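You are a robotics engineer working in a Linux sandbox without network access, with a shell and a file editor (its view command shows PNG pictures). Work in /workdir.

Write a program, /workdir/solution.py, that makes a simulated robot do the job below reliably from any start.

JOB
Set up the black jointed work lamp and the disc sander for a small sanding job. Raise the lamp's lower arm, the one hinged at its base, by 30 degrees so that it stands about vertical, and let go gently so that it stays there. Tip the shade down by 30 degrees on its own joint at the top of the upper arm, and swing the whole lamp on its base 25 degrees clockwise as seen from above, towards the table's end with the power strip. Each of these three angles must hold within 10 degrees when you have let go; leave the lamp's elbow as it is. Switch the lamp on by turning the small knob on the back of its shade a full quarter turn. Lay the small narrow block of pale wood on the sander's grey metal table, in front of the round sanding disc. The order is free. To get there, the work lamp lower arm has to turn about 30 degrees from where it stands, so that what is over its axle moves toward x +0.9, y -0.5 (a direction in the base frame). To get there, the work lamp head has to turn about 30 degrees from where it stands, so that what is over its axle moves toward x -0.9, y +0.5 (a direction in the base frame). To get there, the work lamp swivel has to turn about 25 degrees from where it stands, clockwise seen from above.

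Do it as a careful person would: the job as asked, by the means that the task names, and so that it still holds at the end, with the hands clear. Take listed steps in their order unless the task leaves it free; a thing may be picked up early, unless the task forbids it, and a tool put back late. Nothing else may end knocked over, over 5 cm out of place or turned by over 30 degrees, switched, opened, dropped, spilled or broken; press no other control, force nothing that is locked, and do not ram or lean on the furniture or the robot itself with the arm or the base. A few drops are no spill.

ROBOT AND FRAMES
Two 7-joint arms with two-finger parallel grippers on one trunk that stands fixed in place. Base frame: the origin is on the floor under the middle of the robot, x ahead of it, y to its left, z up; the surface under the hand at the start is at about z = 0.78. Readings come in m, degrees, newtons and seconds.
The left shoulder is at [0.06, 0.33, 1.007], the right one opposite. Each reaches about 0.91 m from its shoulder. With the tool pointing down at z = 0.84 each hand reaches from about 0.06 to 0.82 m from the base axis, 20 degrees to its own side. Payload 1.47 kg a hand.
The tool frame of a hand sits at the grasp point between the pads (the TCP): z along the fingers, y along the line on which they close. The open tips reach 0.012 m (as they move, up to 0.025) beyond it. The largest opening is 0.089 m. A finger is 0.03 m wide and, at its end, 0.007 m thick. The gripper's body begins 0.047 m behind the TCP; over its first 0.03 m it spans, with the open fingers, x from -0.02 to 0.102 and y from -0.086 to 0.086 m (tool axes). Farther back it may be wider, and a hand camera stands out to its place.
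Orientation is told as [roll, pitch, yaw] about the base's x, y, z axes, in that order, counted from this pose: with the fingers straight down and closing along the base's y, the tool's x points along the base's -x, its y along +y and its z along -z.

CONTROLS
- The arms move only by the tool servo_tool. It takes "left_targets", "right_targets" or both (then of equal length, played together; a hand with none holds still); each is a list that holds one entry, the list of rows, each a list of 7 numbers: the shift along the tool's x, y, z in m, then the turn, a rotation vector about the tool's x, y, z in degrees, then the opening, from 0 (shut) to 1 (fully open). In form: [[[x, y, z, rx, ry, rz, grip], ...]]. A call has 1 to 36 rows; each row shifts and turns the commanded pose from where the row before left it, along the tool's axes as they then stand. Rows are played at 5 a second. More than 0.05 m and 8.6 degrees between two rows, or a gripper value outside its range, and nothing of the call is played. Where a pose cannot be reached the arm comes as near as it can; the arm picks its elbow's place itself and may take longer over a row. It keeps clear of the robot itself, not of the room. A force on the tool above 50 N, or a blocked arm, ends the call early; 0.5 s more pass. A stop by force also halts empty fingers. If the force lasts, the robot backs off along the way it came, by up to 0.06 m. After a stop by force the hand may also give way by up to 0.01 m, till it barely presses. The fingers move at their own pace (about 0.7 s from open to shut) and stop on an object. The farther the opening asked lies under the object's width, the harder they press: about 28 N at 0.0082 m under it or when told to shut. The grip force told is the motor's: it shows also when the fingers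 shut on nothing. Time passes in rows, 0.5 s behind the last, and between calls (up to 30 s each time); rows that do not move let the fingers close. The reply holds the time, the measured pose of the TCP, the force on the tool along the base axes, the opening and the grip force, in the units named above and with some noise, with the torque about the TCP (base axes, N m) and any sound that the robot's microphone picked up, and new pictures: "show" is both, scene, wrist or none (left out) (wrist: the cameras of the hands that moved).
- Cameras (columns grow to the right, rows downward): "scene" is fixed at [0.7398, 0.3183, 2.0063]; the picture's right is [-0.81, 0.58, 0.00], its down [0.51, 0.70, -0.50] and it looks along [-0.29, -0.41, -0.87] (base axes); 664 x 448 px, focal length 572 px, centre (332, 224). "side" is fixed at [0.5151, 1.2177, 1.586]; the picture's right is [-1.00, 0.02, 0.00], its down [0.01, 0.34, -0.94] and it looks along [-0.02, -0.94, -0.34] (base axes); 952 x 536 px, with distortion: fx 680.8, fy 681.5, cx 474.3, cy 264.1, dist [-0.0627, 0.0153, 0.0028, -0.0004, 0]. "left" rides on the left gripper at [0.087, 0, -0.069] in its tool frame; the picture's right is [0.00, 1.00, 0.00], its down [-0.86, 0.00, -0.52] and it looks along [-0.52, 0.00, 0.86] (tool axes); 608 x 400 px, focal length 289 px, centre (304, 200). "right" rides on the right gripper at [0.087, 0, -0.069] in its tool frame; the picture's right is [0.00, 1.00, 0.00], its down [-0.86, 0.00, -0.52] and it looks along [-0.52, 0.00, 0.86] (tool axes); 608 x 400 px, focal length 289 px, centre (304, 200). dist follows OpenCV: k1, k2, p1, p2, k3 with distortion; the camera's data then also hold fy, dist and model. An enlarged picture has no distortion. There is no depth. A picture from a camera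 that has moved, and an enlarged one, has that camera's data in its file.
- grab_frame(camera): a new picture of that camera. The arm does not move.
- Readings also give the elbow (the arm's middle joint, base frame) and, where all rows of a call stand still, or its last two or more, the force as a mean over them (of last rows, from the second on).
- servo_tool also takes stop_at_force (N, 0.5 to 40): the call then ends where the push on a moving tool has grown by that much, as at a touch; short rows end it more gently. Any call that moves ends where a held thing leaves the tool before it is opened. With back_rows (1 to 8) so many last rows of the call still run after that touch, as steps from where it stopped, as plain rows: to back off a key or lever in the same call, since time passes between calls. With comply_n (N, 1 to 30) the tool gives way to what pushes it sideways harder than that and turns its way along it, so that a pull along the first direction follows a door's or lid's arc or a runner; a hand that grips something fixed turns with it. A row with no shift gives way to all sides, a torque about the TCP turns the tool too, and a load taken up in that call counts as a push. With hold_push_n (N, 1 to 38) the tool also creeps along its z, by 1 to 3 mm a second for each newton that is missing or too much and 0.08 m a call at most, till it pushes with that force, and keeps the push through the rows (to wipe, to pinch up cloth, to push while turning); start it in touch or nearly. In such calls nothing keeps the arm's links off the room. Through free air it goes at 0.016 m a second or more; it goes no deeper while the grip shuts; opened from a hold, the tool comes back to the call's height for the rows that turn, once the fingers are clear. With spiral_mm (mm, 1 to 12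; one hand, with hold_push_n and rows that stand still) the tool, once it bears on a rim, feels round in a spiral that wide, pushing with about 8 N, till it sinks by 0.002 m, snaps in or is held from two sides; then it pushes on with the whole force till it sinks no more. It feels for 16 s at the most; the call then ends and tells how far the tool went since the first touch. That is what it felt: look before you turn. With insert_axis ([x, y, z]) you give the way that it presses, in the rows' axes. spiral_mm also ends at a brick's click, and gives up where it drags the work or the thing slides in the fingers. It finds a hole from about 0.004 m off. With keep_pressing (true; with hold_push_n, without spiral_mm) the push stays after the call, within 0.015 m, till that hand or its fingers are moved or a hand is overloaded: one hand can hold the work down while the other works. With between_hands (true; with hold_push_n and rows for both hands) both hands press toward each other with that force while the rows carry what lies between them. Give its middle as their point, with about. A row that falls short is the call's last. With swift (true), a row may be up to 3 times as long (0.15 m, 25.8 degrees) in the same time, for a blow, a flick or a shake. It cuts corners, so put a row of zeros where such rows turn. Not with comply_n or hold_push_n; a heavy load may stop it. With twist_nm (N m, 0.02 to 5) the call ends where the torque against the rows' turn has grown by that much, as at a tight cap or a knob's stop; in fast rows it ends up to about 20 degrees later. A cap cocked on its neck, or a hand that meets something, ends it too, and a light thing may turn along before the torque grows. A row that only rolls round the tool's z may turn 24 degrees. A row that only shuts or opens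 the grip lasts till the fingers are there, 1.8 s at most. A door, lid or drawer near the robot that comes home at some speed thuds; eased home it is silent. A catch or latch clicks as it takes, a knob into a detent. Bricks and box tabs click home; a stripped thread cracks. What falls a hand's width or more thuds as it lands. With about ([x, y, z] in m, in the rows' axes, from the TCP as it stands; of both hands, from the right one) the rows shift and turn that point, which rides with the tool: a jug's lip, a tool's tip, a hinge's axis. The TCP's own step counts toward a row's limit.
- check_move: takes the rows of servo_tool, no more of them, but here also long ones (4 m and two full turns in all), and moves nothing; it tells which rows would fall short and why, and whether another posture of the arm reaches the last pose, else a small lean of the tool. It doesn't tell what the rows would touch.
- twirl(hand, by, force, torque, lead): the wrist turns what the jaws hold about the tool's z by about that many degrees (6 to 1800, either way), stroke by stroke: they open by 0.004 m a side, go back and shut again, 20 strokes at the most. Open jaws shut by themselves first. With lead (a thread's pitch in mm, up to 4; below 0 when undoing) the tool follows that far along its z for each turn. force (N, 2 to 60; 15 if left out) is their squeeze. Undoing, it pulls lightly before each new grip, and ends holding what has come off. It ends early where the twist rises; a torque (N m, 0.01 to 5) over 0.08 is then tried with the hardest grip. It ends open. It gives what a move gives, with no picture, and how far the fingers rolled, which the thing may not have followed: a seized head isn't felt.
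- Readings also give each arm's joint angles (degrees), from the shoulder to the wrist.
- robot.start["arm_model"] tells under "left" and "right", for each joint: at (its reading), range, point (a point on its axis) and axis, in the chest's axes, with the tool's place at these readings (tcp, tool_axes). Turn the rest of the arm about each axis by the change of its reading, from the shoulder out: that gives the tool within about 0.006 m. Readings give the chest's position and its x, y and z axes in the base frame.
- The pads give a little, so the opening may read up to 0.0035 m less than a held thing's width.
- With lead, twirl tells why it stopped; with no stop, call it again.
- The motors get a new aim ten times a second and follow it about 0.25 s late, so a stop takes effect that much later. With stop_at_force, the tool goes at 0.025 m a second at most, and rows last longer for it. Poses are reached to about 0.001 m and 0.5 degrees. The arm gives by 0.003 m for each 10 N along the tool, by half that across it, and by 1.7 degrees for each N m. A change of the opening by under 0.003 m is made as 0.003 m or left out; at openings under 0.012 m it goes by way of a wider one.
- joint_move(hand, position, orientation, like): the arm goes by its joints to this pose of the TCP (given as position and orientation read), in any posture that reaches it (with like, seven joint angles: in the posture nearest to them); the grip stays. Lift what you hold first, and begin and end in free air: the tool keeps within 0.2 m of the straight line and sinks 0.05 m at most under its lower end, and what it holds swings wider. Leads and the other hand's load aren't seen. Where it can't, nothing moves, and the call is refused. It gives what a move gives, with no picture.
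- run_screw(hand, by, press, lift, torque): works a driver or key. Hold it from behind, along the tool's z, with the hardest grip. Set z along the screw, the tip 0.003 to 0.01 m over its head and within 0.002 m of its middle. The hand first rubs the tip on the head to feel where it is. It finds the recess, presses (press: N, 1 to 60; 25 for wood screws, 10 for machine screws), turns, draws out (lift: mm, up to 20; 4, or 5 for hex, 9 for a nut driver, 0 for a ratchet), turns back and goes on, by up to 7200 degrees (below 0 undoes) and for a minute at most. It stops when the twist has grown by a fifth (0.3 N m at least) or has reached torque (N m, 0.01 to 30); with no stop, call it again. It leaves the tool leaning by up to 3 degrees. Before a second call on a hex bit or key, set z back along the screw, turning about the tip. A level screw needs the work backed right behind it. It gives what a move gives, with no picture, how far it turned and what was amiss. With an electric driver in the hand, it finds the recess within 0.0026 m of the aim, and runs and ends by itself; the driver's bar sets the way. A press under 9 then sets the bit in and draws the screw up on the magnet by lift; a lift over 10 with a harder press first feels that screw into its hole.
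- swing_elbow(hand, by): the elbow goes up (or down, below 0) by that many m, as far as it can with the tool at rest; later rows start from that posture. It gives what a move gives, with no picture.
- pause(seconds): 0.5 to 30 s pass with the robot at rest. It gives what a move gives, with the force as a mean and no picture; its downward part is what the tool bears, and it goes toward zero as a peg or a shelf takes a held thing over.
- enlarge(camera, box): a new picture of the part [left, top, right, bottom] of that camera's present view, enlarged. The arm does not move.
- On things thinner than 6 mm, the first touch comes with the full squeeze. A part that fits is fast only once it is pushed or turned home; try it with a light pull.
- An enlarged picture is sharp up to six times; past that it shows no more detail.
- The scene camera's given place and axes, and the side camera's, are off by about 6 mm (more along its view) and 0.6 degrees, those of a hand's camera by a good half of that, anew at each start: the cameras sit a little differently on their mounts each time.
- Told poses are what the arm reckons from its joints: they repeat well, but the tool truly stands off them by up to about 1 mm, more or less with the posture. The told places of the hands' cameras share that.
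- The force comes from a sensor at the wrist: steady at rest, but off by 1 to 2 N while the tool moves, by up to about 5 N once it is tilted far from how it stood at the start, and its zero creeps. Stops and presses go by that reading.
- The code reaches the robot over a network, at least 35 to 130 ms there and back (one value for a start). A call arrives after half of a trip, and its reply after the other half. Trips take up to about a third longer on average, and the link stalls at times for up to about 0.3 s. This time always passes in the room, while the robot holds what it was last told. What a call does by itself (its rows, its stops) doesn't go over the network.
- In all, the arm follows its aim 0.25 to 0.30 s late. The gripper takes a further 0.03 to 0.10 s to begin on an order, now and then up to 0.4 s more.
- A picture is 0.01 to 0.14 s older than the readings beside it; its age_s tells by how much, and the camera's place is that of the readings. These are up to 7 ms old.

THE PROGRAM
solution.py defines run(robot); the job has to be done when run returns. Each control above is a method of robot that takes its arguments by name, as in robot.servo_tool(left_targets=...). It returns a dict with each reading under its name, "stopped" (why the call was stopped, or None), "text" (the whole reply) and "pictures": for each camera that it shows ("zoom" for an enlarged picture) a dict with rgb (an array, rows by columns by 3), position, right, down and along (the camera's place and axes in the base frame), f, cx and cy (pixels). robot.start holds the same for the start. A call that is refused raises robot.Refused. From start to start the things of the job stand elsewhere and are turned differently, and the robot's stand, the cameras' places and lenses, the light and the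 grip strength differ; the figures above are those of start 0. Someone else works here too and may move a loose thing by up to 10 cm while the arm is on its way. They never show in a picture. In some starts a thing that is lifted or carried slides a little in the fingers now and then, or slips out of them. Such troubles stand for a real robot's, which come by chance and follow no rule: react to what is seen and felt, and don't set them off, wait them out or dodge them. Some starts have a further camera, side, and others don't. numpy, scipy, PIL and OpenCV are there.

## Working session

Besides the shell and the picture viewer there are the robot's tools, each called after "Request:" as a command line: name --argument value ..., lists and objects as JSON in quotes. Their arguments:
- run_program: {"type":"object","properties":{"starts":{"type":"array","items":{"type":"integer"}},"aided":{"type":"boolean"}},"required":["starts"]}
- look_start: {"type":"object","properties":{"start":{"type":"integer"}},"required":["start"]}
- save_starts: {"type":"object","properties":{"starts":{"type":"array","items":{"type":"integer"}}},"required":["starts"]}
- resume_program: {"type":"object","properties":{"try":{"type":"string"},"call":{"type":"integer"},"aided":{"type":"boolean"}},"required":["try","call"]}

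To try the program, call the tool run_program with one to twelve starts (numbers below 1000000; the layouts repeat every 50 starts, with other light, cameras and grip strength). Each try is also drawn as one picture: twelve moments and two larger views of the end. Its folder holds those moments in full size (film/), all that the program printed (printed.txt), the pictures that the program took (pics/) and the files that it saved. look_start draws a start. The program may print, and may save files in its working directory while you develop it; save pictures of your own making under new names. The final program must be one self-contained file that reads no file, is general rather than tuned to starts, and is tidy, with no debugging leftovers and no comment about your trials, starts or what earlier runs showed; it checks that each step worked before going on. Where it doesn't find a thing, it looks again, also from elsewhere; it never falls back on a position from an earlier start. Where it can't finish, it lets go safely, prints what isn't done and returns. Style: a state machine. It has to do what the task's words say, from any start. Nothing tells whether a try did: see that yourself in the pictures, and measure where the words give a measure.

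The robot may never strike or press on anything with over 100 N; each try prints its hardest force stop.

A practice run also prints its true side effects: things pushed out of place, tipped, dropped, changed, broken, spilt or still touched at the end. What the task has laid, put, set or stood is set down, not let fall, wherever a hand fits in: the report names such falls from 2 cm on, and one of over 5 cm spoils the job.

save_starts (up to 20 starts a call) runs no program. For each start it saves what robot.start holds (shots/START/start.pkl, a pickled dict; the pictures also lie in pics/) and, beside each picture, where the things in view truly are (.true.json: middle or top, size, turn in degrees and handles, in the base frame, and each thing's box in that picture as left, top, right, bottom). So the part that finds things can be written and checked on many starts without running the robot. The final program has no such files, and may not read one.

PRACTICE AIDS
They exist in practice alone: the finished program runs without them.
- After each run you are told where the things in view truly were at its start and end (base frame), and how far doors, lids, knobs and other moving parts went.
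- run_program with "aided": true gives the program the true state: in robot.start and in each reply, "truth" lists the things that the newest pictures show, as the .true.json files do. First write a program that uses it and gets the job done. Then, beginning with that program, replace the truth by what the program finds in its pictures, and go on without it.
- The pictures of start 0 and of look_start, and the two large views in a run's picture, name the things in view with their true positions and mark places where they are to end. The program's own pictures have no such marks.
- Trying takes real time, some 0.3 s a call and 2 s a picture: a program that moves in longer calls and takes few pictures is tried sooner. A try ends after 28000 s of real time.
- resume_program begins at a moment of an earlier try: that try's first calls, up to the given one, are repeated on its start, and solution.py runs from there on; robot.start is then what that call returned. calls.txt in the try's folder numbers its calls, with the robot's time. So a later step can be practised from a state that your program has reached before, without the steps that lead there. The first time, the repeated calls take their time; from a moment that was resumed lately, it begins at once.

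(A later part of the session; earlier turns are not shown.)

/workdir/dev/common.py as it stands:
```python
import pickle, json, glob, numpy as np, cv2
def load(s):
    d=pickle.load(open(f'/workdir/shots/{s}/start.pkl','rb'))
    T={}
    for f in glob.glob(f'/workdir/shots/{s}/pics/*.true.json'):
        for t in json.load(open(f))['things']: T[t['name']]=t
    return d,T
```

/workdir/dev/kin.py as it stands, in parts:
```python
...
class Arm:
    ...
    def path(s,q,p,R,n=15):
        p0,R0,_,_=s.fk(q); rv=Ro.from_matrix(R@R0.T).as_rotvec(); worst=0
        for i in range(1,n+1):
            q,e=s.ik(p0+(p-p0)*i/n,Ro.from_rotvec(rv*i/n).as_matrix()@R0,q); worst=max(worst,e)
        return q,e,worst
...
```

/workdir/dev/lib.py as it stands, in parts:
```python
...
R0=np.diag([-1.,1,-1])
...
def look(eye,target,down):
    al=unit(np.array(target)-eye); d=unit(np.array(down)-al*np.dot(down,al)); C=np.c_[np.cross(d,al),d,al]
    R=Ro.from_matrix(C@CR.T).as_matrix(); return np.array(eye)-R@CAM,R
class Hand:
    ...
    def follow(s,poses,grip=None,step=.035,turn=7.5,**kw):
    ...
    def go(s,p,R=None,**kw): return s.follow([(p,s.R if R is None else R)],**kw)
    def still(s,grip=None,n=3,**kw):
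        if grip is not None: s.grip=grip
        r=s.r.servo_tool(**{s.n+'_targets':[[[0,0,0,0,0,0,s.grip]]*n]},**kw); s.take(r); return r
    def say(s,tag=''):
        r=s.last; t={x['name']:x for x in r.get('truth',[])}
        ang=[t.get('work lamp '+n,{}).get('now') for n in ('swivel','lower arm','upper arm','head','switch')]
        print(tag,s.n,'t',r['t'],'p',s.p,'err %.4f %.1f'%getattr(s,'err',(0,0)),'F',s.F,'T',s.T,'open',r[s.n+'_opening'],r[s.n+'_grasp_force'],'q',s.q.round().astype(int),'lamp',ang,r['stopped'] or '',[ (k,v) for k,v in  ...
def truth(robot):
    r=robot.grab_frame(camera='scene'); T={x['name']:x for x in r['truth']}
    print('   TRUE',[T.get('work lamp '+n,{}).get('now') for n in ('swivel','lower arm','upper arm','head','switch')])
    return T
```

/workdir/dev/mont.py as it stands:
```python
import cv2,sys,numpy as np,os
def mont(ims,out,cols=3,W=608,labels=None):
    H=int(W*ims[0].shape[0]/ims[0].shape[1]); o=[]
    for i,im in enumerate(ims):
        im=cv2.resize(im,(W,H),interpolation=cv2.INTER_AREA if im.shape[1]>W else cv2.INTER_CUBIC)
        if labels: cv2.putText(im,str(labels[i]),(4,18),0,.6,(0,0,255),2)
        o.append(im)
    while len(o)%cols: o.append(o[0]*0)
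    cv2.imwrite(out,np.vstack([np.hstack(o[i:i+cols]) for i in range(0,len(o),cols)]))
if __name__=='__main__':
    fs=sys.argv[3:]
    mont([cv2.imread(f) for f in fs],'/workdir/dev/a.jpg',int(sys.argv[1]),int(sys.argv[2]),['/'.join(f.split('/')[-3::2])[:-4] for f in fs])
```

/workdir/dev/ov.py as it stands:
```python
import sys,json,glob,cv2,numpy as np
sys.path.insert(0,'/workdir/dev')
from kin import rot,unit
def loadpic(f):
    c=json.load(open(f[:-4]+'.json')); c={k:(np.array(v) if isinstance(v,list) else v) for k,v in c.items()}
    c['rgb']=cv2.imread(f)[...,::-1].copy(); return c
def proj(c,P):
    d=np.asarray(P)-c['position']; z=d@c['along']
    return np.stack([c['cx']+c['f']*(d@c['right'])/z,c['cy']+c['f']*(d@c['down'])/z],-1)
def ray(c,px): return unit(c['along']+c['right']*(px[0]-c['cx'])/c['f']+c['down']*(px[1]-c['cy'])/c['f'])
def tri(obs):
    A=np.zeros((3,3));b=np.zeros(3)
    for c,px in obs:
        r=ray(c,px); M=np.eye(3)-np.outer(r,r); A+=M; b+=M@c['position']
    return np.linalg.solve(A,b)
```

View /workdir/dev/a.jpg

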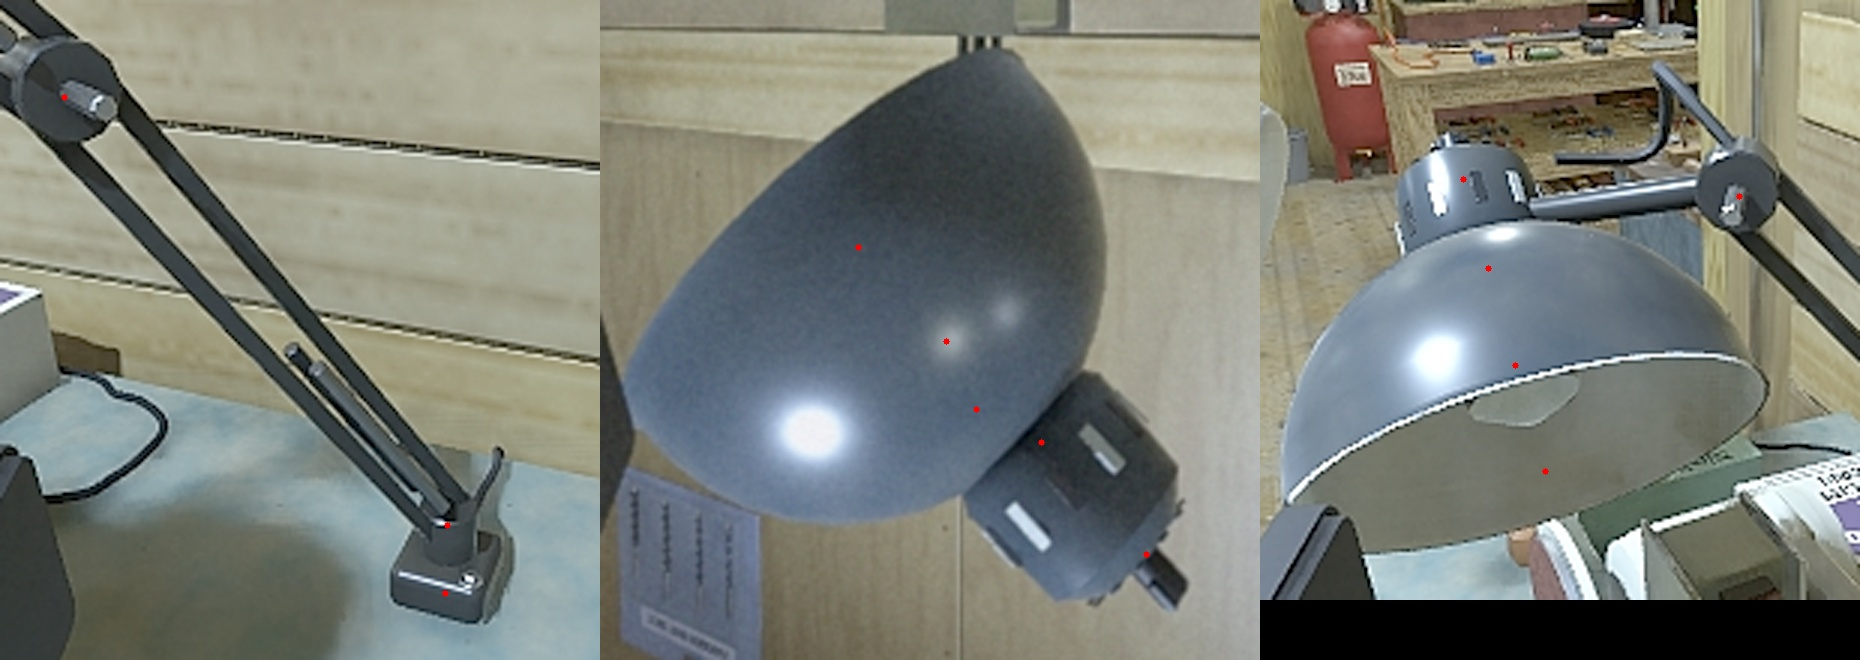

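```bash
cd /workdir; cat > dev/fit0.py <<'E'
import cv2, numpy as np
from scipy.spatial.transform import Rotation
X,Y,Z=np.eye(3)
def unit(v):
    v=np.asarray(v,float); return v/np.linalg.norm(v,axis=-1,keepdims=True)
def rot(axis,deg): return Rotation.from_rotvec(unit(axis)*np.radians(deg)).as_matrix()
def frame(z,x):
    z=unit(z); x=unit(np.asarray(x,float)-z*np.dot(x,z)); return np.column_stack([x,np.cross(z,x),z])
def lathe(origin,axis,profile,n=32):
    ax=frame(axis,X if abs(unit(axis)[0])<.9 else Y); a=np.linspace(0,2*np.pi,n,endpoint=False)
    return np.vstack([origin+np.column_stack([r*np.cos(a),r*np.sin(a),np.full(n,h)])@ax.T for h,r in profile])
def joint(T,pivot,axis,deg):
    R=rot(axis,deg); M=np.eye(4); M[:3,:3]=R; M[:3,3]=pivot-R@pivot; return T@M
def move(T,P): return np.asarray(P)@T[:3,:3].T+T[:3,3]
class View:
    def __init__(s,pic,name):
        s.name=name; rgb=pic['rgb']; s.f=pic['f']; s.c=np.array([pic['cx'],pic['cy']])
        if pic.get('dist') is not None:
            K=np.array([[s.f,0,s.c[0]],[0,pic['fy'],s.c[1]],[0,0,1]]); K2=K.copy(); K2[1,1]=s.f
            rgb=cv2.undistort(rgb,K,np.array(pic['dist'],float),None,K2)
        s.c=s.c-.5
        s.rgb=rgb; s.p0=np.array(pic['position'],float)
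        s.A0=Rotation.from_matrix(np.column_stack([pic['right'],pic['down'],pic['along']])).as_matrix()
        s.set(np.zeros(6))
        im=cv2.GaussianBlur(rgb.astype(np.float32),(0,0),.6)+12
        lg=np.log(im); s.feat=np.dstack([np.log(im.mean(2)),lg[...,0]-lg[...,2]])
        h,w=rgb.shape[:2]; s.free=np.zeros((h,w),np.uint8); s.free[3:-3,3:-3]=1
        if name in('left','right') and s.f<400:
            P=np.array([(152,243),(186,243),(203,300),(178,400),(10,400),(35,358),(90,345)])
            cv2.fillPoly(s.free,[P,P*[-1,1]+[608,0]],0)
    def set(s,e): s.p=s.p0+s.A0@e[:3]; s.A=s.A0@Rotation.from_rotvec(e[3:],degrees=True).as_matrix()
    def project(s,P):
        d=(P-s.p)@s.A; z=np.maximum(d[...,2],.02); return s.c+s.f*d[...,:2]/z[...,None],z
    def sees(s,px):
        h,w=s.free.shape; x=np.clip(px[...,0],0,w-1).astype(int); y=np.clip(px[...,1],0,h-1).astype(int); return s.free[y,x]>0
    def sample(s,px):
        px=px.astype(np.float32); return cv2.remap(s.feat,px[...,0],px[...,1],cv2.INTER_LINEAR,borderMode=cv2.BORDER_REPLICATE)
class Model:
    def __init__(s,items):
        s.items=[]; V=[];B=[];n=0
        for body,kind,pts,r in items:
            pts=np.asarray(pts,float); s.items.append((kind,np.arange(n,n+len(pts)),r)); V.append(pts); B+=[body]*len(pts); n+=len(pts)
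        s.V=np.vstack(V); s.B=np.array(B)
    def place(s,Ts):
        T=np.array(Ts)[s.B]; return np.einsum('nij,nj->ni',T[:,:3,:3],s.V)+T[:,:3,3]
def marks(model,V,view,gap=5):
    px,z=view.project(V); out=[]; hulls=[]
    for k,(kind,idx,r) in enumerate(model.items):
        if z[idx].min()<.04: continue
        if kind=='solid':
            h=idx[cv2.convexHull(px[idx].astype(np.float32),returnPoints=False)[:,0]]; h=np.r_[h,h[0]]; hulls.append((k,px[h]))
        else: h=idx
        seg=np.diff(px[h],axis=0); L=np.linalg.norm(seg,axis=1)+1e-9; S=np.r_[0,np.cumsum(L)]
        n=int(np.clip(S[-1]/gap,2,70)); at=(np.arange(n)+.5)*S[-1]/n; e=np.searchsorted(S,at)-1; t=(at-S[e])/L[e]
        i,j=h[e],h[e+1]; t=t*z[i]/(t*z[i]+(1-t)*z[j])
        out.append(np.column_stack([i,j,t,seg[e,1]/L[e],-seg[e,0]/L[e],np.full(n,r),np.full(n,k)]))
    M=np.vstack(out); i,j,t=M[:,0].astype(int),M[:,1].astype(int),M[:,2:3]
    q,zz=view.project(V[i]*(1-t)+V[j]*t); ok=view.sees(q)
    for k,poly in hulls:
        seg=np.diff(poly,axis=0); nr=np.column_stack([seg[:,1],-seg[:,0]])/(np.linalg.norm(seg,axis=1)[:,None]+1e-9)
        ok&=((q@nr.T-(poly[:-1]*nr).sum(1)).max(1)>1.5)|(M[:,6]==k)
    return dict(i=i[ok],j=j[ok],t=t[ok],n=M[ok,3:5],r=M[ok,5],k=M[ok,6].astype(int),px=q[ok],z=zz[ok])
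def response(view,m,offs):
    n=m['n'][:,None]; tg=n[...,::-1]*[1,-1]; base=m['px'][:,None]+n*offs[...,None]
    def at(d): 
        p=base+n*np.reshape(d,(-1,1,1)); return (view.sample(p-1.5*tg)+view.sample(p+1.5*tg))/2
    w=m['r']*view.f/m['z']; bar=w>0
    a=np.maximum(w-1,0); b=w+1.2
    o1,i1,i2,o2=at(np.where(bar,b,1)),at(np.where(bar,a,-1)),at(-a),at(-b)
    d=o1-i1
    edge=np.hypot(np.where(d[...,0]>0,1,.6)*d[...,0],1.5*d[...,1])
    ridge=np.maximum(np.minimum(d[...,0],(o2-i2)[...,0]),0)
    return np.where(bar[:,None],ridge,edge)
def targets(view,m,sig):
    s=np.maximum(sig*view.f/m['z'],1.0)[:,None]; offs=s*np.linspace(-2.5,2.5,41)
    R=response(view,m,offs)
    peak=np.zeros_like(R); peak[:,1:-1]=R[:,1:-1]*((R[:,1:-1]>=R[:,:-2])&(R[:,1:-1]>R[:,2:]))
    W=(peak**2/(peak**2+.15**2))**2*(1+peak)*np.exp(-.5*(offs/s)**2); tot=W.sum(1)
    return (W*offs).sum(1)/(tot+1e-9),tot/(tot+.3)*W.max(1)/(tot+1e-9)
def draw(view,m,S=2,off=None):
    im=cv2.resize(view.rgb[...,::-1],None,fx=S,fy=S,interpolation=cv2.INTER_CUBIC)
    for p in m['px']: cv2.circle(im,tuple(np.round(((p+.5)*S-.5)*8).astype(int)),10,(0,0,255),-1,cv2.LINE_AA,3)
    return im
E
cat > dev/shape.py <<'E'
import sys; sys.path.insert(0,'/workdir/dev')
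from fit0 import *
from ov import loadpic
from common import load
import glob,json
np.set_printoptions(precision=4,suppress=True,linewidth=150)
BASE=np.array([0,0,.05]);ELB=np.array([.1637,-.0149,.306]);HEAD=np.array([.3608,0,.515]);KN=np.array([.4956,-.0537,.504])
S0=dict(l0=.009,l1=.012,lv0=0,lv1=0,lo0=0,lo1=0,u0=.011,u1=.011,uv0=0,uv1=0,uo0=0,uo1=0,er=.019,ea=-.012,eb=.012,hr=.019,ha=-.012,hb=.012,
 nu=.381,nz=.62,ku=0,kv=0,kz=0,cr=.031,cr2=.032,c0=.006,c1=.05,R=.096,H=.142,D=.098,rd=.028,**{f'd{i}':0 for i in range(8)},pr=.0125,bx=.025,by=.025,bz=.024,byaw=31.4,bu=0,bv=0)
def build(S):
    it=[]
    def bars(body,a,b,p):
        d=unit(np.cross(Y,b-a))
        for sg in(-1,1): it.append((body,'bar',[a+d*(sg*S[p+'0']+S[p+'o0'])+Y*S[p+'v0'],b+d*(sg*S[p+'1']+S[p+'o1'])+Y*S[p+'v1']],.0035))
    bars(1,BASE,ELB,'l'); bars(2,ELB,HEAD,'u')
    it.append((1,'solid',lathe(ELB,Y,[(S['ea'],S['er']),(S['eb'],S['er'])],16),0))
    it.append((2,'solid',lathe(HEAD,Y,[(S['ha'],S['hr']),(S['hb'],S['hr'])],16),0))
    n=np.array([S['nu'],-np.sqrt(1-S['nu']**2-S['nz']**2),S['nz']]); K=KN+[S['ku'],S['kv'],S['kz']]
    it.append((3,'solid',lathe(K,-n,[(0,.008),(S['c0'],S['cr']),(S['c1'],S['cr2'])]),0))
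    hs=np.array([0,.015,.03,.045,.06,.072,.082,.09])
    it.append((3,'solid',lathe(K,-n,[(S['H']-h,S['R']*np.sqrt(1-(h/S['D'])**2)+S[f'd{i}']) for i,h in enumerate(hs)],40),0))
    it.append((3,'solid',lathe(K,n,[(0,.0065),(.016,.0065)],12),0))
    it.append((3,'bar',[HEAD,K-n*S['rd']],.0065))
    it.append((0,'solid',lathe(np.zeros(3),Z,[(.024,S['pr']),(.05,S['pr'])],12),0))
    it.append((0,'solid',np.array([[a*S['bx']+S['bu'],b*S['by']+S['bv'],c] for a in(-1,1) for b in(-1,1) for c in(0,S['bz'])])@rot(Z,S['byaw']).T,0))
    return Model(it)
def chain(x):
    T=np.eye(4); T[:3,:3]=rot(Z,x[3]); T[:3,3]=x[:3]; Ts=[T]
    for p,a in zip((BASE,ELB,HEAD),x[4:]): Ts.append(joint(Ts[-1],p,Y,a))
    return Ts
views=[]
for f in sorted(glob.glob('/workdir/runs/003_start0/pics/*.png')):
    nm=f[:-4].split('_')[-1]
    if '019' in f or '000_left' in f: continue
    views.append((View(loadpic(f),nm),nm+'0',[.865,-.19,.78,148.6,0,0,0]))
for f in sorted(glob.glob('/workdir/runs/002_start0/pics/*zoom.png'))[:4]:
    c=loadpic(f); nm='scene' if c['position'][2]>2 else 'side'
    views.append((View(c,nm),nm+'0',[.865,-.19,.78,148.6,0,0,0]))
cams=sorted({v[1] for v in views}); E={c:np.zeros(6) for c in cams}
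S=dict(S0); keys=[k for k in S if k not in('ku','kv','kz')]
sc=np.array([5 if k=='byaw' else .02 if k in('nu','nz') else .001 if k[0]=='d' else .005 for k in keys])
for sig in [.006]*3+[.004]*4+[.002]*5+[.001]*8:
    model=build(S); dm=[build({**S,k:S[k]+s*.02}) for k,s in zip(keys,sc)]
    N=len(keys)+6*len(cams); H=np.zeros((N,N)); g=np.zeros(N); res=[]
    for v,c,x in views:
        v.set(E[c]); Ts=chain(x); V=model.place(Ts); m=marks(model,V,v); off,w=targets(v,m,sig)
        def pix(V): return (v.project(V[m['i']]*(1-m['t'])+V[m['j']]*m['t'])[0]*m['n']).sum(1)
        p0=pix(V); J=np.zeros((len(p0),N))
        for a,d in enumerate(dm): J[:,a]=(pix(d.place(Ts))-p0)/.02
        es=np.array([.003]*3+[.35]*3)
        for a in range(6):
            v.set(E[c]+np.eye(6)[a]*es*.02); J[:,len(keys)+6*cams.index(c)+a]=(pix(V)-p0)/.02
        v.set(E[c])
        w=w/np.maximum(1,.001*v.f/m['z'])**2
        H+=J.T@(J*w[:,None]); g+=J.T@(w*off); res.append(np.sqrt((w*off**2).sum()/w.sum()))
    cur=np.r_[[(S[k]-S0[k])/s for k,s in zip(keys,sc)],np.concatenate([E[c]/es for c in cams])]
    d=np.linalg.solve(H+np.eye(N),g-cur)
    for a,k in enumerate(keys): S[k]+=d[a]*sc[a]
    for a,c in enumerate(cams): E[c]=E[c]+d[len(keys)+6*a:][:6]*es
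print({k:round(float(v),4) for k,v in S.items()}); print(E); print(np.array(res))
json.dump(S,open('/workdir/dev/shape.json','w'))
from mont import mont
ims=[]
for k in (3,5,8,11,12,15,16,17,18):
    v,c,x=views[k]; v.set(E[c]); ims.append(draw(v,marks(model,model.place(chain(x)),v)))
mont(ims,'/workdir/dev/a.jpg',3,640)
E
time python3 dev/shape.py
```

```text
{'l0': 0.0122, 'l1': 0.012, 'lv0': -0.0028, 'lv1': -0.0005, 'lo0': 0.0003, 'lo1': 0.0002, 'u0': 0.0119, 'u1': 0.012, 'uv0': -0.0, 'uv1': 0.0021, 'uo0': 0.0002, 'uo1': -0.0008, 'er': 0.0165, 'ea': -0.0104, 'eb': 0.0118, 'hr': 0.0163, 'ha': -0.011, 'hb': 0.0118, 'nu': 0.3788, 'nz': 0.622, 'ku': 0.0, 'kv': 0.0, 'kz': 0.0, 'cr': 0.0301, 'cr2': 0.0333, 'c0': 0.0089, 'c1': 0.0537, 'R': 0.098, 'H': 0.1508, 'D': 0.1011, 'rd': 0.0325, 'd0': 0.001, 'd1': -0.0005, 'd2': -0.0003, 'd3': -0.0001, 'd4': -0.0003, 'd5': -0.0, 'd6': 0.0002, 'd7': 0.0001, 'pr': 0.0163, 'bx': 0.0255, 'by': 0.0244, 'bz': 0.0234, 'byaw': 31.4245, 'bu': -0.0004, 'bv': 0.0004}
{'left0': array([ 0.0006,  0.0009,  0.001 , -0.1255,  0.3882, -0.1181]), 'right0': array([-0.0002,  0.0026,  0.0016, -0.2721,  0.0819,  0.3933]), 'scene0': array([ 0.0033, -0.0012,  0.0025,  0.2757, -0.1627,  0.5292]), 'side0': array([ 0.0066, -0.0044,  0.0001, -0.0514, -0.3241,  0.0143])}
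[0.6448 0.5189 0.524  0.5871 0.5348 0.6315 0.6556 0.6419 0.6048 0.3359 0.3179 0.3698 0.3504 0.4411 0.8954 1.1912 0.5601 0.6368]Traceback (most recent call last):
  File "/workdir/dev/shape.py", line 65, in <module>
    v,c,x=views[k]; v.set(E[c]); ims.append(draw(v,marks(model,model.place(chain(x)),v)))
          ~~~~~^^^
IndexError: list index out of range

real	0m3.210s
user	0m5.223s
sys	0m0.242s
```

View /workdir/dev/a.jpg

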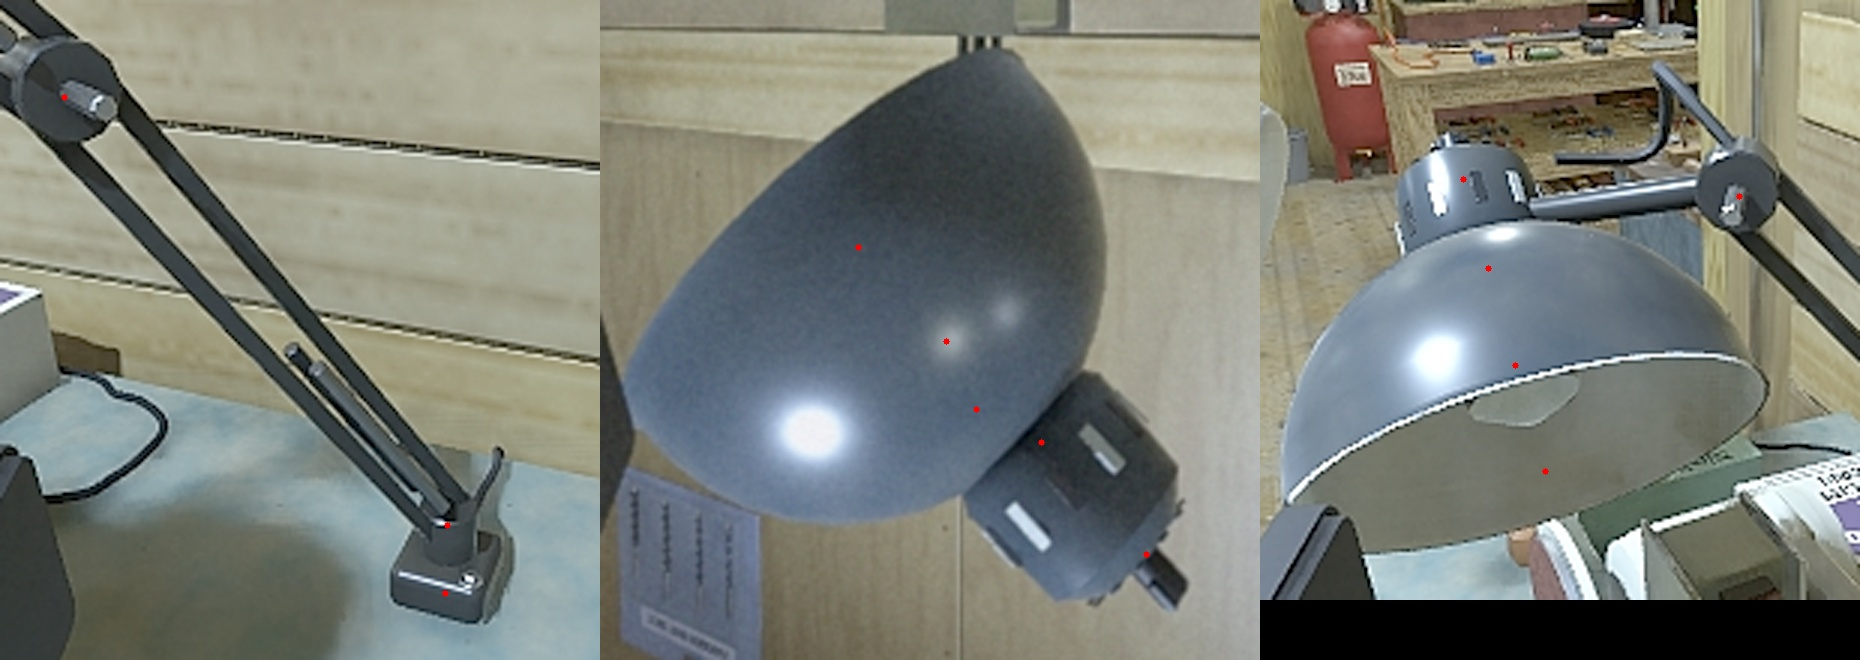

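```bash
cd /workdir; sed -i 's/for k in (3,5,8,11,12,15,16,17,18)/for k in (4,8,11,12,14,16)/' dev/shape.py; python3 dev/shape.py >/dev/null
```

```text
(no output)
```

View /workdir/dev/a.jpg

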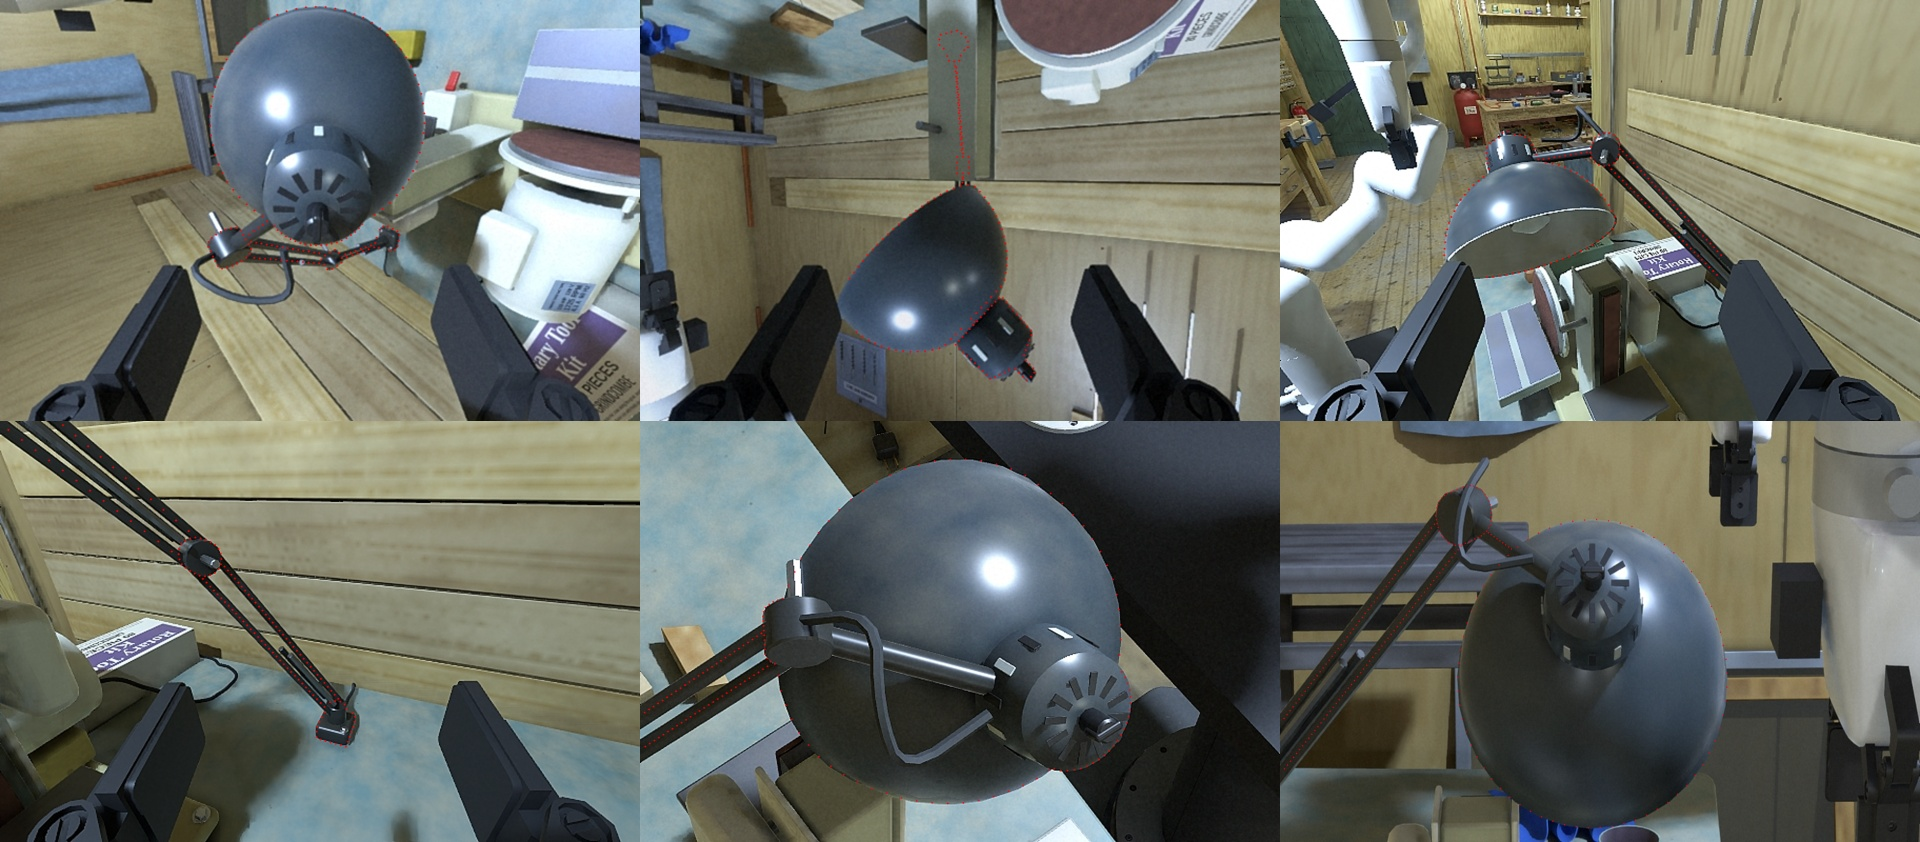

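```bash
cd /workdir; cat >> dev/lib.py <<'E'
X,Y=np.eye(3)[:2]
BASE=np.array([0,0,.05]);ELB=np.array([.1637,-.0149,.306]);HEAD=np.array([.3608,0,.515]);KN=np.array([.4956,-.0537,.504]);NN=unit([.379,-.685,.622])
def joint(T,pivot,axis,deg):
    R=rot(axis,deg); M=np.eye(4); M[:3,:3]=R; M[:3,3]=pivot-R@pivot; return T@M
def move(T,P): return np.asarray(P)@T[:3,:3].T+T[:3,3]
def chain(x):
    T=np.eye(4); T[:3,:3]=rot(Z,x[3]); T[:3,3]=x[:3]; Ts=[T]
    for p,a in zip((BASE,ELB,HEAD),x[4:]): Ts.append(joint(Ts[-1],p,Y,a))
    return Ts
def on(T,p,R): return move(T,p),T[:3,:3]@R
E
cat > dev/e3.py <<'E'
def run(robot):
    L=Hand(robot,'left'); R=Hand(robot,'right')
    T={x['name']:x for x in robot.start['truth']}
    b=T['work lamp swivel']['pivot']
    def C(sw=0,lo=0,he=0): return chain([*b,148.6+sw,lo,0,he])
    d=unit(ELB-BASE); g=BASE+d*.2
    G=frame(rot(d,-15)@-Y,d)
    R.follow([(R.p,rot(Z,-75)@R0),(R.p,rot(Z,-150)@R0)])
    R.go(*look(np.array(b)+[-.47,-.4,.45],np.array(b)+[-.18,.12,.33],-Z),show='wrist'); R.say('look')
    p,Q=on(C()[1],g,G)
    R.go(p-Q[:,2]*.09,Q,show='wrist'); R.say('pre')
    R.go(p,Q,stop_at_force=5,show='wrist'); R.say('at')
    R.still(grip=0,n=5,show='wrist'); R.say('shut')
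    for a in (-4,-8,-16,-25):
        R.go(*on(C(a)[1],g,G),step=.01,turn=2); R.still(); R.say(a)
        print('   tau',np.cross(R.p-b,R.F)[2]+R.T[2])
    truth(robot); robot.grab_frame(camera='side')
    # head: push on the cap
    c=KN-NN*.03
    z=unit(ELB+[0,-.02,0]-c); z=unit(z-NN*(z@NN)); 
    print('push dir',z,unit(ELB-c))
    H=frame(z,-NN) if 0 else frame(z,NN)
    h=c-z*(.033+.025)
    p,Q=on(C(-25)[3],h,H)
    print(p,Q)
    L.go(p-Q[:,2]*.06,Q,grip=0,show='both'); L.say('pre')
    L.go(p+Q[:,2]*.005,Q,stop_at_force=1.5,show='wrist'); L.say('touch')
    for a in (4,8,16,24,30):
        L.go(*on(C(-25,0,a)[3],h,H),step=.01,turn=2); L.still(); L.say(a)
        Ts=C(-25); ax=Ts[0][:3,1]
        print('   tau',[round((np.cross(L.p-move(Ts[0],P),L.F)+L.T)@ax,2) for P in (HEAD,ELB,BASE)])
        truth(robot)
    L.go(L.p-L.R[:,2]*.08,show='both'); L.say('off')
    for a in (-4,-8,-16,-24,-30):
        R.go(*on(C(-25,a)[1],g,G),step=.01,turn=2); R.still(); R.say(a)
        print('   tau',(np.cross(R.p-move(Ts[0],BASE),R.F)+R.T)@ax)
    truth(robot)
    R.still(grip=1,n=5); R.go(R.p-R.R[:,2]*.1); R.say('off')
    R.go(*look(np.array(b)+[-.55,-.25,.45],np.array(b)+[-.05,.05,.36],-Z),show='both'); R.say('look')
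    truth(robot)
E
cat dev/lib.py dev/e3.py > solution.py
```

```text
(no output)
```

Request:
run_program --starts '[0]' --aided true

```text
start 0: the program ran to its end; ended at 74 s after 53 calls; force stops 0; side effects: none; picture: runs/005_start0/film.png
truly, at the start (base frame, m): work lamp lower arm middle [0.778, -0.126, 0.997], turned to 0.0 degrees (shut -35.0, open 10.0); work lamp head middle [0.471, 0.056, 1.24], turned to 0.0 degrees (shut -40.0, open 40.0); work lamp swivel middle [0.865, -0.19, 0.824], turned to 22.0 degrees (shut -46.0, open 40.0); work lamp switch middle [0.47, 0.122, 1.29], turned to 0.0 degrees (shut 0.0, open 90.0); wood scrap middle [0.512, -0.256, 0.793], turned 86.0 degrees; disc sander table middle [0.434, 0.148, 0.859], turned to 0.0 degrees (shut 0.0, open 22.0); disc sander disc middle [0.503, 0.16, 0.913], turned to 0.0 degrees (shut 0.0, open 360.0); work lamp upper arm middle [0.616, -0.033, 1.224], turned to 0.0 degrees (shut -40.0, open 15.0); power strip switch middle [0.415, 0.528, 0.838], turned to 36.0 degrees (shut 0.0, open 36.0)
truly, at the end (base frame, m): work lamp lower arm middle [0.796, -0.108, 0.998], turned to -0.1 degrees (shut -35.0, open 10.0); work lamp head middle [0.539, 0.14, 1.237], turned to 1.0 degrees (shut -40.0, open 40.0); work lamp swivel middle [0.865, -0.19, 0.824], turned to 8.6 degrees (shut -46.0, open 40.0); work lamp switch middle [0.553, 0.205, 1.286], turned to 0.0 degrees (shut 0.0, open 90.0); wood scrap middle [0.512, -0.256, 0.793], turned 86.0 degrees; disc sander table middle [0.434, 0.148, 0.859], turned to 0.0 degrees (shut 0.0, open 22.0); work lamp upper arm middle [0.659, 0.021, 1.223], turned to 0.5 degrees (shut -40.0, open 15.0); disc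 sander disc middle [0.503, 0.16, 0.913], turned to 0.0 degrees (shut 0.0, open 360.0); belt cleaning block middle [0.4, -0.214, 0.8], turned -180.0 degrees; curled sanding belt middle [0.4, -0.6, 0.805], turned -180.0 degrees; maple coaster blank middle [0.6, -0.3, 0.788], turned -180.0 degrees
truly, parts that move: work lamp lower arm turns from -35 (shut) to 10 (open) degrees: 0 at the start, -0.1 to 0.1 on the way, -0.1 at the end; work lamp head turns from -40 (shut) to 40 (open) degrees: 0 at the start, 0 to 1 on the way, 1 at the end; work lamp swivel turns from -46 (shut) to 40 (open) degrees: 22 at the start, 7.4 to 22 on the way, 8.6 at the end; work lamp switch turns from 0 (shut) to 90 (open) degrees: 0 at the start, 0 to 0 on the way, 0 at the end; disc sander table turns from 0 (shut) to 22 (open) degrees: 0 at the start, 0 to 0 on the way, 0 at the end; disc sander disc turns from 0 (shut) to 360 (open) degrees: 0 at the start, 0 to 0 on the way, 0 at the end; work lamp upper arm turns from -40 (shut) to 15 (open) degrees: 0 at the start, 0 to 0.5 on the way, 0.5 at the end; power strip switch turns from 0 (shut) to 36 (open) degrees: 36 at the start, 36 to 36 on the way, 36 at the end
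3  0.1] T [0.03 0.   0.03] open 0.0 23.0 q [ 130  -71  -22  118  -89  144 -175] lamp [7.8, 0.0, 0.3, 0.5, 0.0]  []
   tau [np.float64(-0.05), np.float64(-0.11), np.float64(-0.17)]
   TRUE [7.8, 0.0, 0.3, 0.5, 0.0]
24 left t 48.5 p [0.4104 0.3038 1.241 ] err 0.1911 87.4 F [-0.1  0.   0. ] T [0.01 0.   0.01] open 0.0 23.1 q [ 130  -71  -22  118  -89  144 -175] lamp [7.8, 0.1, 0.3, 0.6, 0.0]  []
   tau [np.float64(-0.01), np.float64(0.0), np.float64(0.01)]
   TRUE [7.8, 0.1, 0.3, 0.6, 0.0]
30 left t 53.2 p [0.4155 0.2989 1.2223] err 0.1923 85.3 F [-0.1 -0.1  0. ] T [0.01 0.   0.02] open 0.0 23.1 q [ 126  -73  -24  123  -88  140 -175] lamp [7.8, 0.1, 0.3, 0.7, 0.0]  []
   tau [np.float64(-0.01), np.float64(-0.01), np.float64(-0.02)]
   TRUE [7.8, 0.1, 0.3, 0.7, 0.0]
off left t 54.6 p [0.3633 0.2746 1.2792] err 0.0013 0.0 F [ 0.   0.1 -0.2] T [ 0.   -0.01  0.01] open 0.0 22.4 q [ 129  -61  -18  113  -81  144 -172] lamp [7.8, 0.1, 0.4, 0.7, 0.0]  []
-4 right t 57.1 p [ 0.797  -0.1063  0.9991] err 0.0239 9.7 F [-0.8  0.3  0.4] T [ 0.12 -0.13 -0.32] open 0.0335 28.0 q [ 149 -110  -78   98  -12  -33 -135] lamp [8.2, -0.0, 0.4, 0.8, 0.0]  []
   tau 0.04616880256089254
-8 right t 59.4 p [ 0.7966 -0.1066  0.9991] err 0.0338 11.7 F [0.7 0.2 1. ] T [-0.07  0.    0.01] open 0.0335 28.1 q [ 149 -110  -78   98  -12  -33 -135] lamp [8.5, -0.1, 0.4, 0.8, 0.0]  []
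   tau -0.08634868791687908
-16 right t 61.8 p [ 0.7965 -0.1069  0.9991] err 0.0585 17.8 F [0.7 1.6 0.6] T [-0.12  0.09  0.07] open 0.0335 28.1 q [ 149 -109  -78   98  -12  -33 -135] lamp [8.6, -0.1, 0.4, 0.9, 0.0]  []
   tau 0.1457216769201938
-24 right t 64.1 p [ 0.7964 -0.107   0.9991] err 0.0849 25.0 F [0.6 3.5 0.2] T [-0.07 -0.02 -0.1 ] open 0.0335 27.9 q [ 149 -108  -79   98  -12  -34 -134] lamp [8.6, -0.1, 0.4, 0.9, 0.0]  []
   tau 0.4847706229112102
-30 right t 66.6 p [ 0.7965 -0.107   0.9991] err 0.1048 30.7 F [-11.3   7.6   0.1] T [ 0.1  -0.03 -0.21] open 0.0335 28.3 q [ 149 -108  -79   98  -12  -34 -133] lamp [8.6, -0.1, 0.5, 1.0, 0.0]  []
   tau 2.050479879747729
   TRUE [8.6, -0.1, 0.5, 1.0, 0.0]
off right t 70.5 p [ 0.7104 -0.1548  0.985 ] err 0.0007 0.2 F [0.3 0.6 0.6] T [-0.08  0.02 -0.06] open 0.0888 0.1 q [ 131 -101  -94  122  -21  -44 -117] lamp [8.6, -0.1, 0.5, 1.0, 0.0]  []
look right t 73.9 p [ 0.3988 -0.3899  1.1765] err 0.0010 0.3 F [0.1 0.7 0.5] T [-0.06  0.01 -0.09] open 0.0888 0.0 q [  37 -110  -73  174    1   -1  -76] lamp [8.6, -0.1, 0.5, 1.0, 0.0]  []
   TRUE [8.6, -0.1, 0.5, 1.0, 0.0]
```

```bash
cd /workdir; head -22 runs/005_start0/printed.txt | cut -c1-330
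```

```text
look right t 8.7 p [ 0.4413 -0.508   1.1721] err 0.0009 0.3 F [0.1 1.  0.4] T [-0.05 -0.02 -0.07] open 0.0888 0.1 q [ 54 -90 -78 126  25  60 -90] lamp [22.0, 0.0, None, 0.0, 0.0]  []
pre right t 12.9 p [ 0.7166 -0.1918  0.9845] err 0.0025 0.2 F [-0.1  0.7  0.2] T [-0.06 -0.02 -0.08] open 0.0888 0.1 q [ 118 -107  -87  119    2  -10 -140] lamp [22.0, 0.0, 0.0, 0.0, 0.0]  []
at right t 18.1 p [ 0.7782 -0.1241  0.999 ] err 0.0016 0.2 F [-0.3  0.6 -0.3] T [-0.01 -0.08 -0.1 ] open 0.0888 0.0 q [ 136 -105  -82  102    0  -10 -138] lamp [22.0, 0.0, 0.0, 0.0, 0.0]  []
shut right t 20.3 p [ 0.7786 -0.1246  0.9993] err 0.0016 0.2 F [1.3 0.2 1. ] T [-0.12  0.18  0.23] open 0.0335 27.7 q [ 136 -105  -82  102    0  -10 -138] lamp [22.0, 0.0, 0.0, 0.0, 0.0]  []
-4 right t 22.6 p [ 0.7829 -0.1197  0.9988] err 0.0007 0.6 F [ 0.  -1.3  3.2] T [-0.18 -0.24 -0.11] open 0.0335 27.8 q [ 138 -106  -81  102   -1  -16 -139] lamp [18.7, 0.1, 0.0, 0.1, 0.0]  []
   tau -0.0032700000000000645
-8 right t 25.2 p [ 0.7877 -0.114   0.9988] err 0.0007 0.2 F [0.7 0.3 3. ] T [ 0.16  0.14 -0.18] open 0.0335 27.9 q [ 142 -108  -79  102   -3  -22 -139] lamp [14.8, 0.1, 0.1, 0.1, 0.0]  []
   tau -0.25639
-16 right t 28.4 p [ 0.798  -0.1049  0.9989] err 0.0016 0.3 F [-1.4  1.   0.9] T [-0.02 -0.02 -0.05] open 0.0335 28.0 q [ 149 -109  -78   98  -11  -32 -136] lamp [7.4, 0.1, 0.1, 0.2, 0.0]  []
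   tau 0.0021400000000000585
-25 right t 30.6 p [ 0.7978 -0.1055  0.9991] err 0.0189 9.1 F [-0.6 -0.2  1. ] T [-0.24 -0.07  0.06] open 0.0335 27.8 q [ 149 -110  -78   98  -12  -32 -135] lamp [7.6, -0.1, 0.1, 0.2, 0.0]  []
   tau 0.12414
   TRUE [7.6, -0.1, 0.1, 0.2, 0.0]
push dir [-0.8167 -0.5638 -0.1232] [-0.8716  0.0496 -0.4877]
[0.5712 0.253  1.2725] [[ 0.3609 -0.1435  0.9215]
 [ 0.6948 -0.6177 -0.3683]
 [ 0.6221  0.7732 -0.1232]]
pre left t 34.3 p [0.406  0.3069 1.2506] err 0.1181 91.0 F [-0.4 -0.1 -0.1] T [ 0.02 -0.04  0.01] open 0.0 22.4 q [ 127  -69  -22  117  -87  142 -175] lamp [7.7, -0.0, 0.2, 0.3, 0.0]  []
touch left t 35.9 p [0.4069 0.3062 1.2505] err 0.1789 91.1 F [-0.2  0.   0.1] T [0.01 0.   0.01] open 0.0 22.5 q [ 127  -69  -22  116  -87  142 -175] lamp [7.7, -0.0, 0.2, 0.4, 0.0]  []
4 left t 38.9 p [0.4076 0.3066 1.2493] err 0.1742 89.8 F [ 0.  -0.1  0. ] T [0.02 0.   0.02] open 0.0 23.5 q [ 130  -70  -21  117  -89  145 -176] lamp [7.7, -0.0, 0.2, 0.4, 0.0]  []
   tau [np.float64(-0.01), np.float64(-0.03), np.float64(-0.05)]
   TRUE [7.7, -0.0, 0.2, 0.4, 0.0]
```

View /workdir/runs/005_start0/film.png

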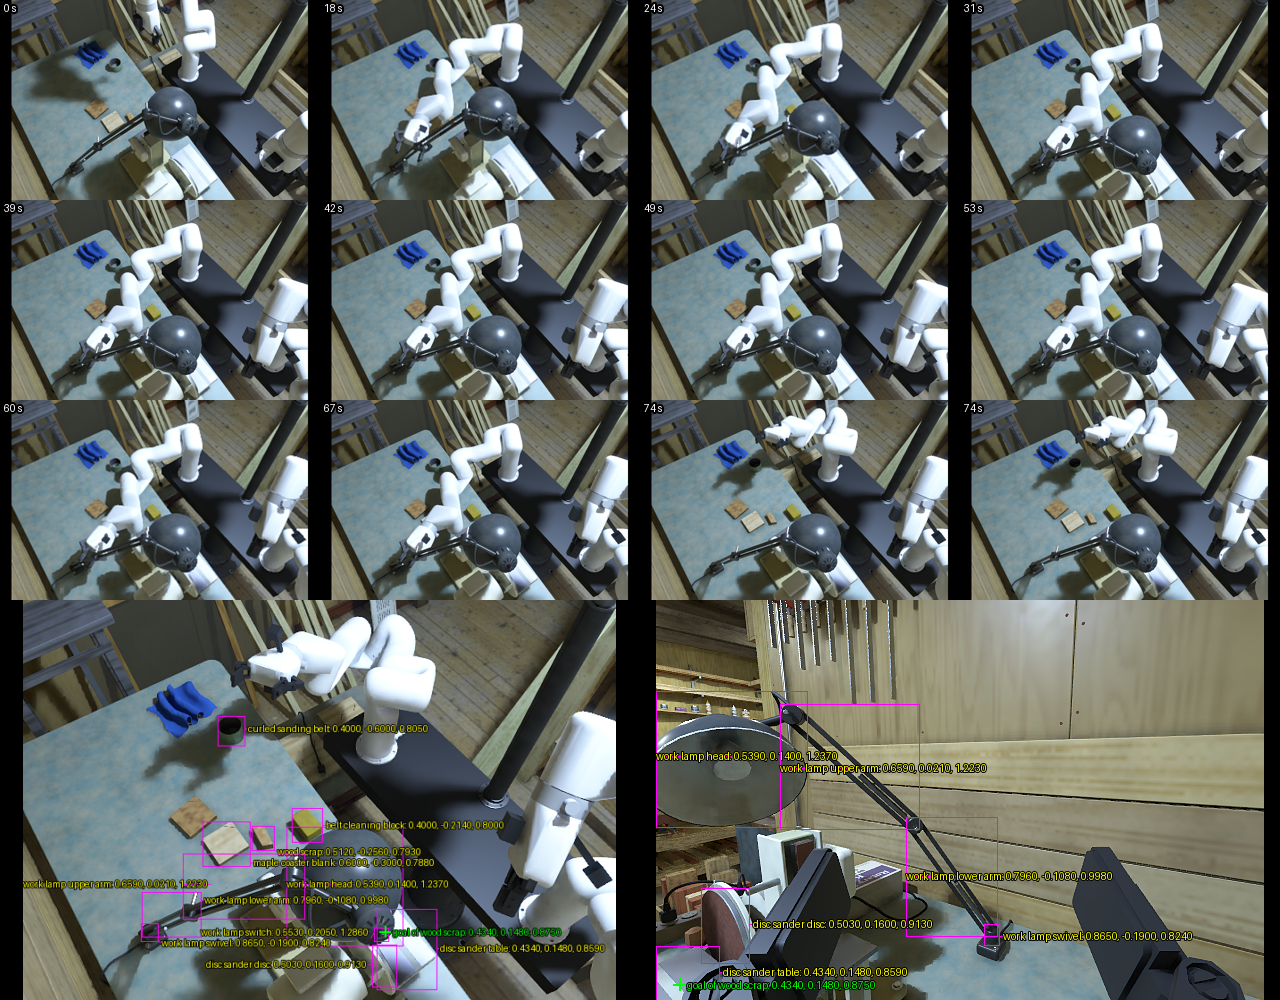

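```bash
cd /workdir; head -18 runs/005_start0/calls.txt | tr '\n' ';'; cat > dev/e4.py <<'E'
def run(robot):
    R=Hand(robot,'right'); R.grip=0
    b=[.865,-.19,.78]
    def C(sw=0,lo=0,he=0): return chain([*b,148.6+sw,lo,0,he])
    d=unit(ELB-BASE); g=BASE+d*.2
    G=frame(rot(d,-15)@-Y,d)
    r=R.go(*on(C(-25)[1],g,G),step=.01,turn=2); R.say()
    print({k:v for k,v in r.items() if k not in('text','truth','pictures') and not k.startswith(('left_','right_','chest'))}, r['right_elbow'])
    r=robot.check_move(right_targets=[[[0,.02,0,0,0,0,0]]]); print(r['text'])
    r=robot.check_move(right_targets=[[[0,-.02,0,0,0,0,0]]]); print(r['text'])
    r=robot.check_move(right_targets=[[[0,0,0,8,0,0,0]]]); print(r['text'])
    r=robot.check_move(right_targets=[[[0,0,0,-8,0,0,0]]]); print(r['text'])
E
cat dev/lib.py dev/e4.py > solution.py
```

```text
1 4.8 s servo_tool;2 8.7 s servo_tool;3 12.9 s servo_tool;4 18.1 s servo_tool;5 20.3 s servo_tool;6 21.4 s servo_tool;7 22.6 s servo_tool;8 24.0 s servo_tool;9 25.2 s servo_tool;10 27.1 s servo_tool;11 28.4 s servo_tool;12 29.3 s servo_tool;13 30.6 s servo_tool;14 30.7 s grab_frame;15 30.9 s grab_frame;16 34.3 s servo_tool;17 35.9 s servo_tool;18 36.8 s servo_tool;
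```

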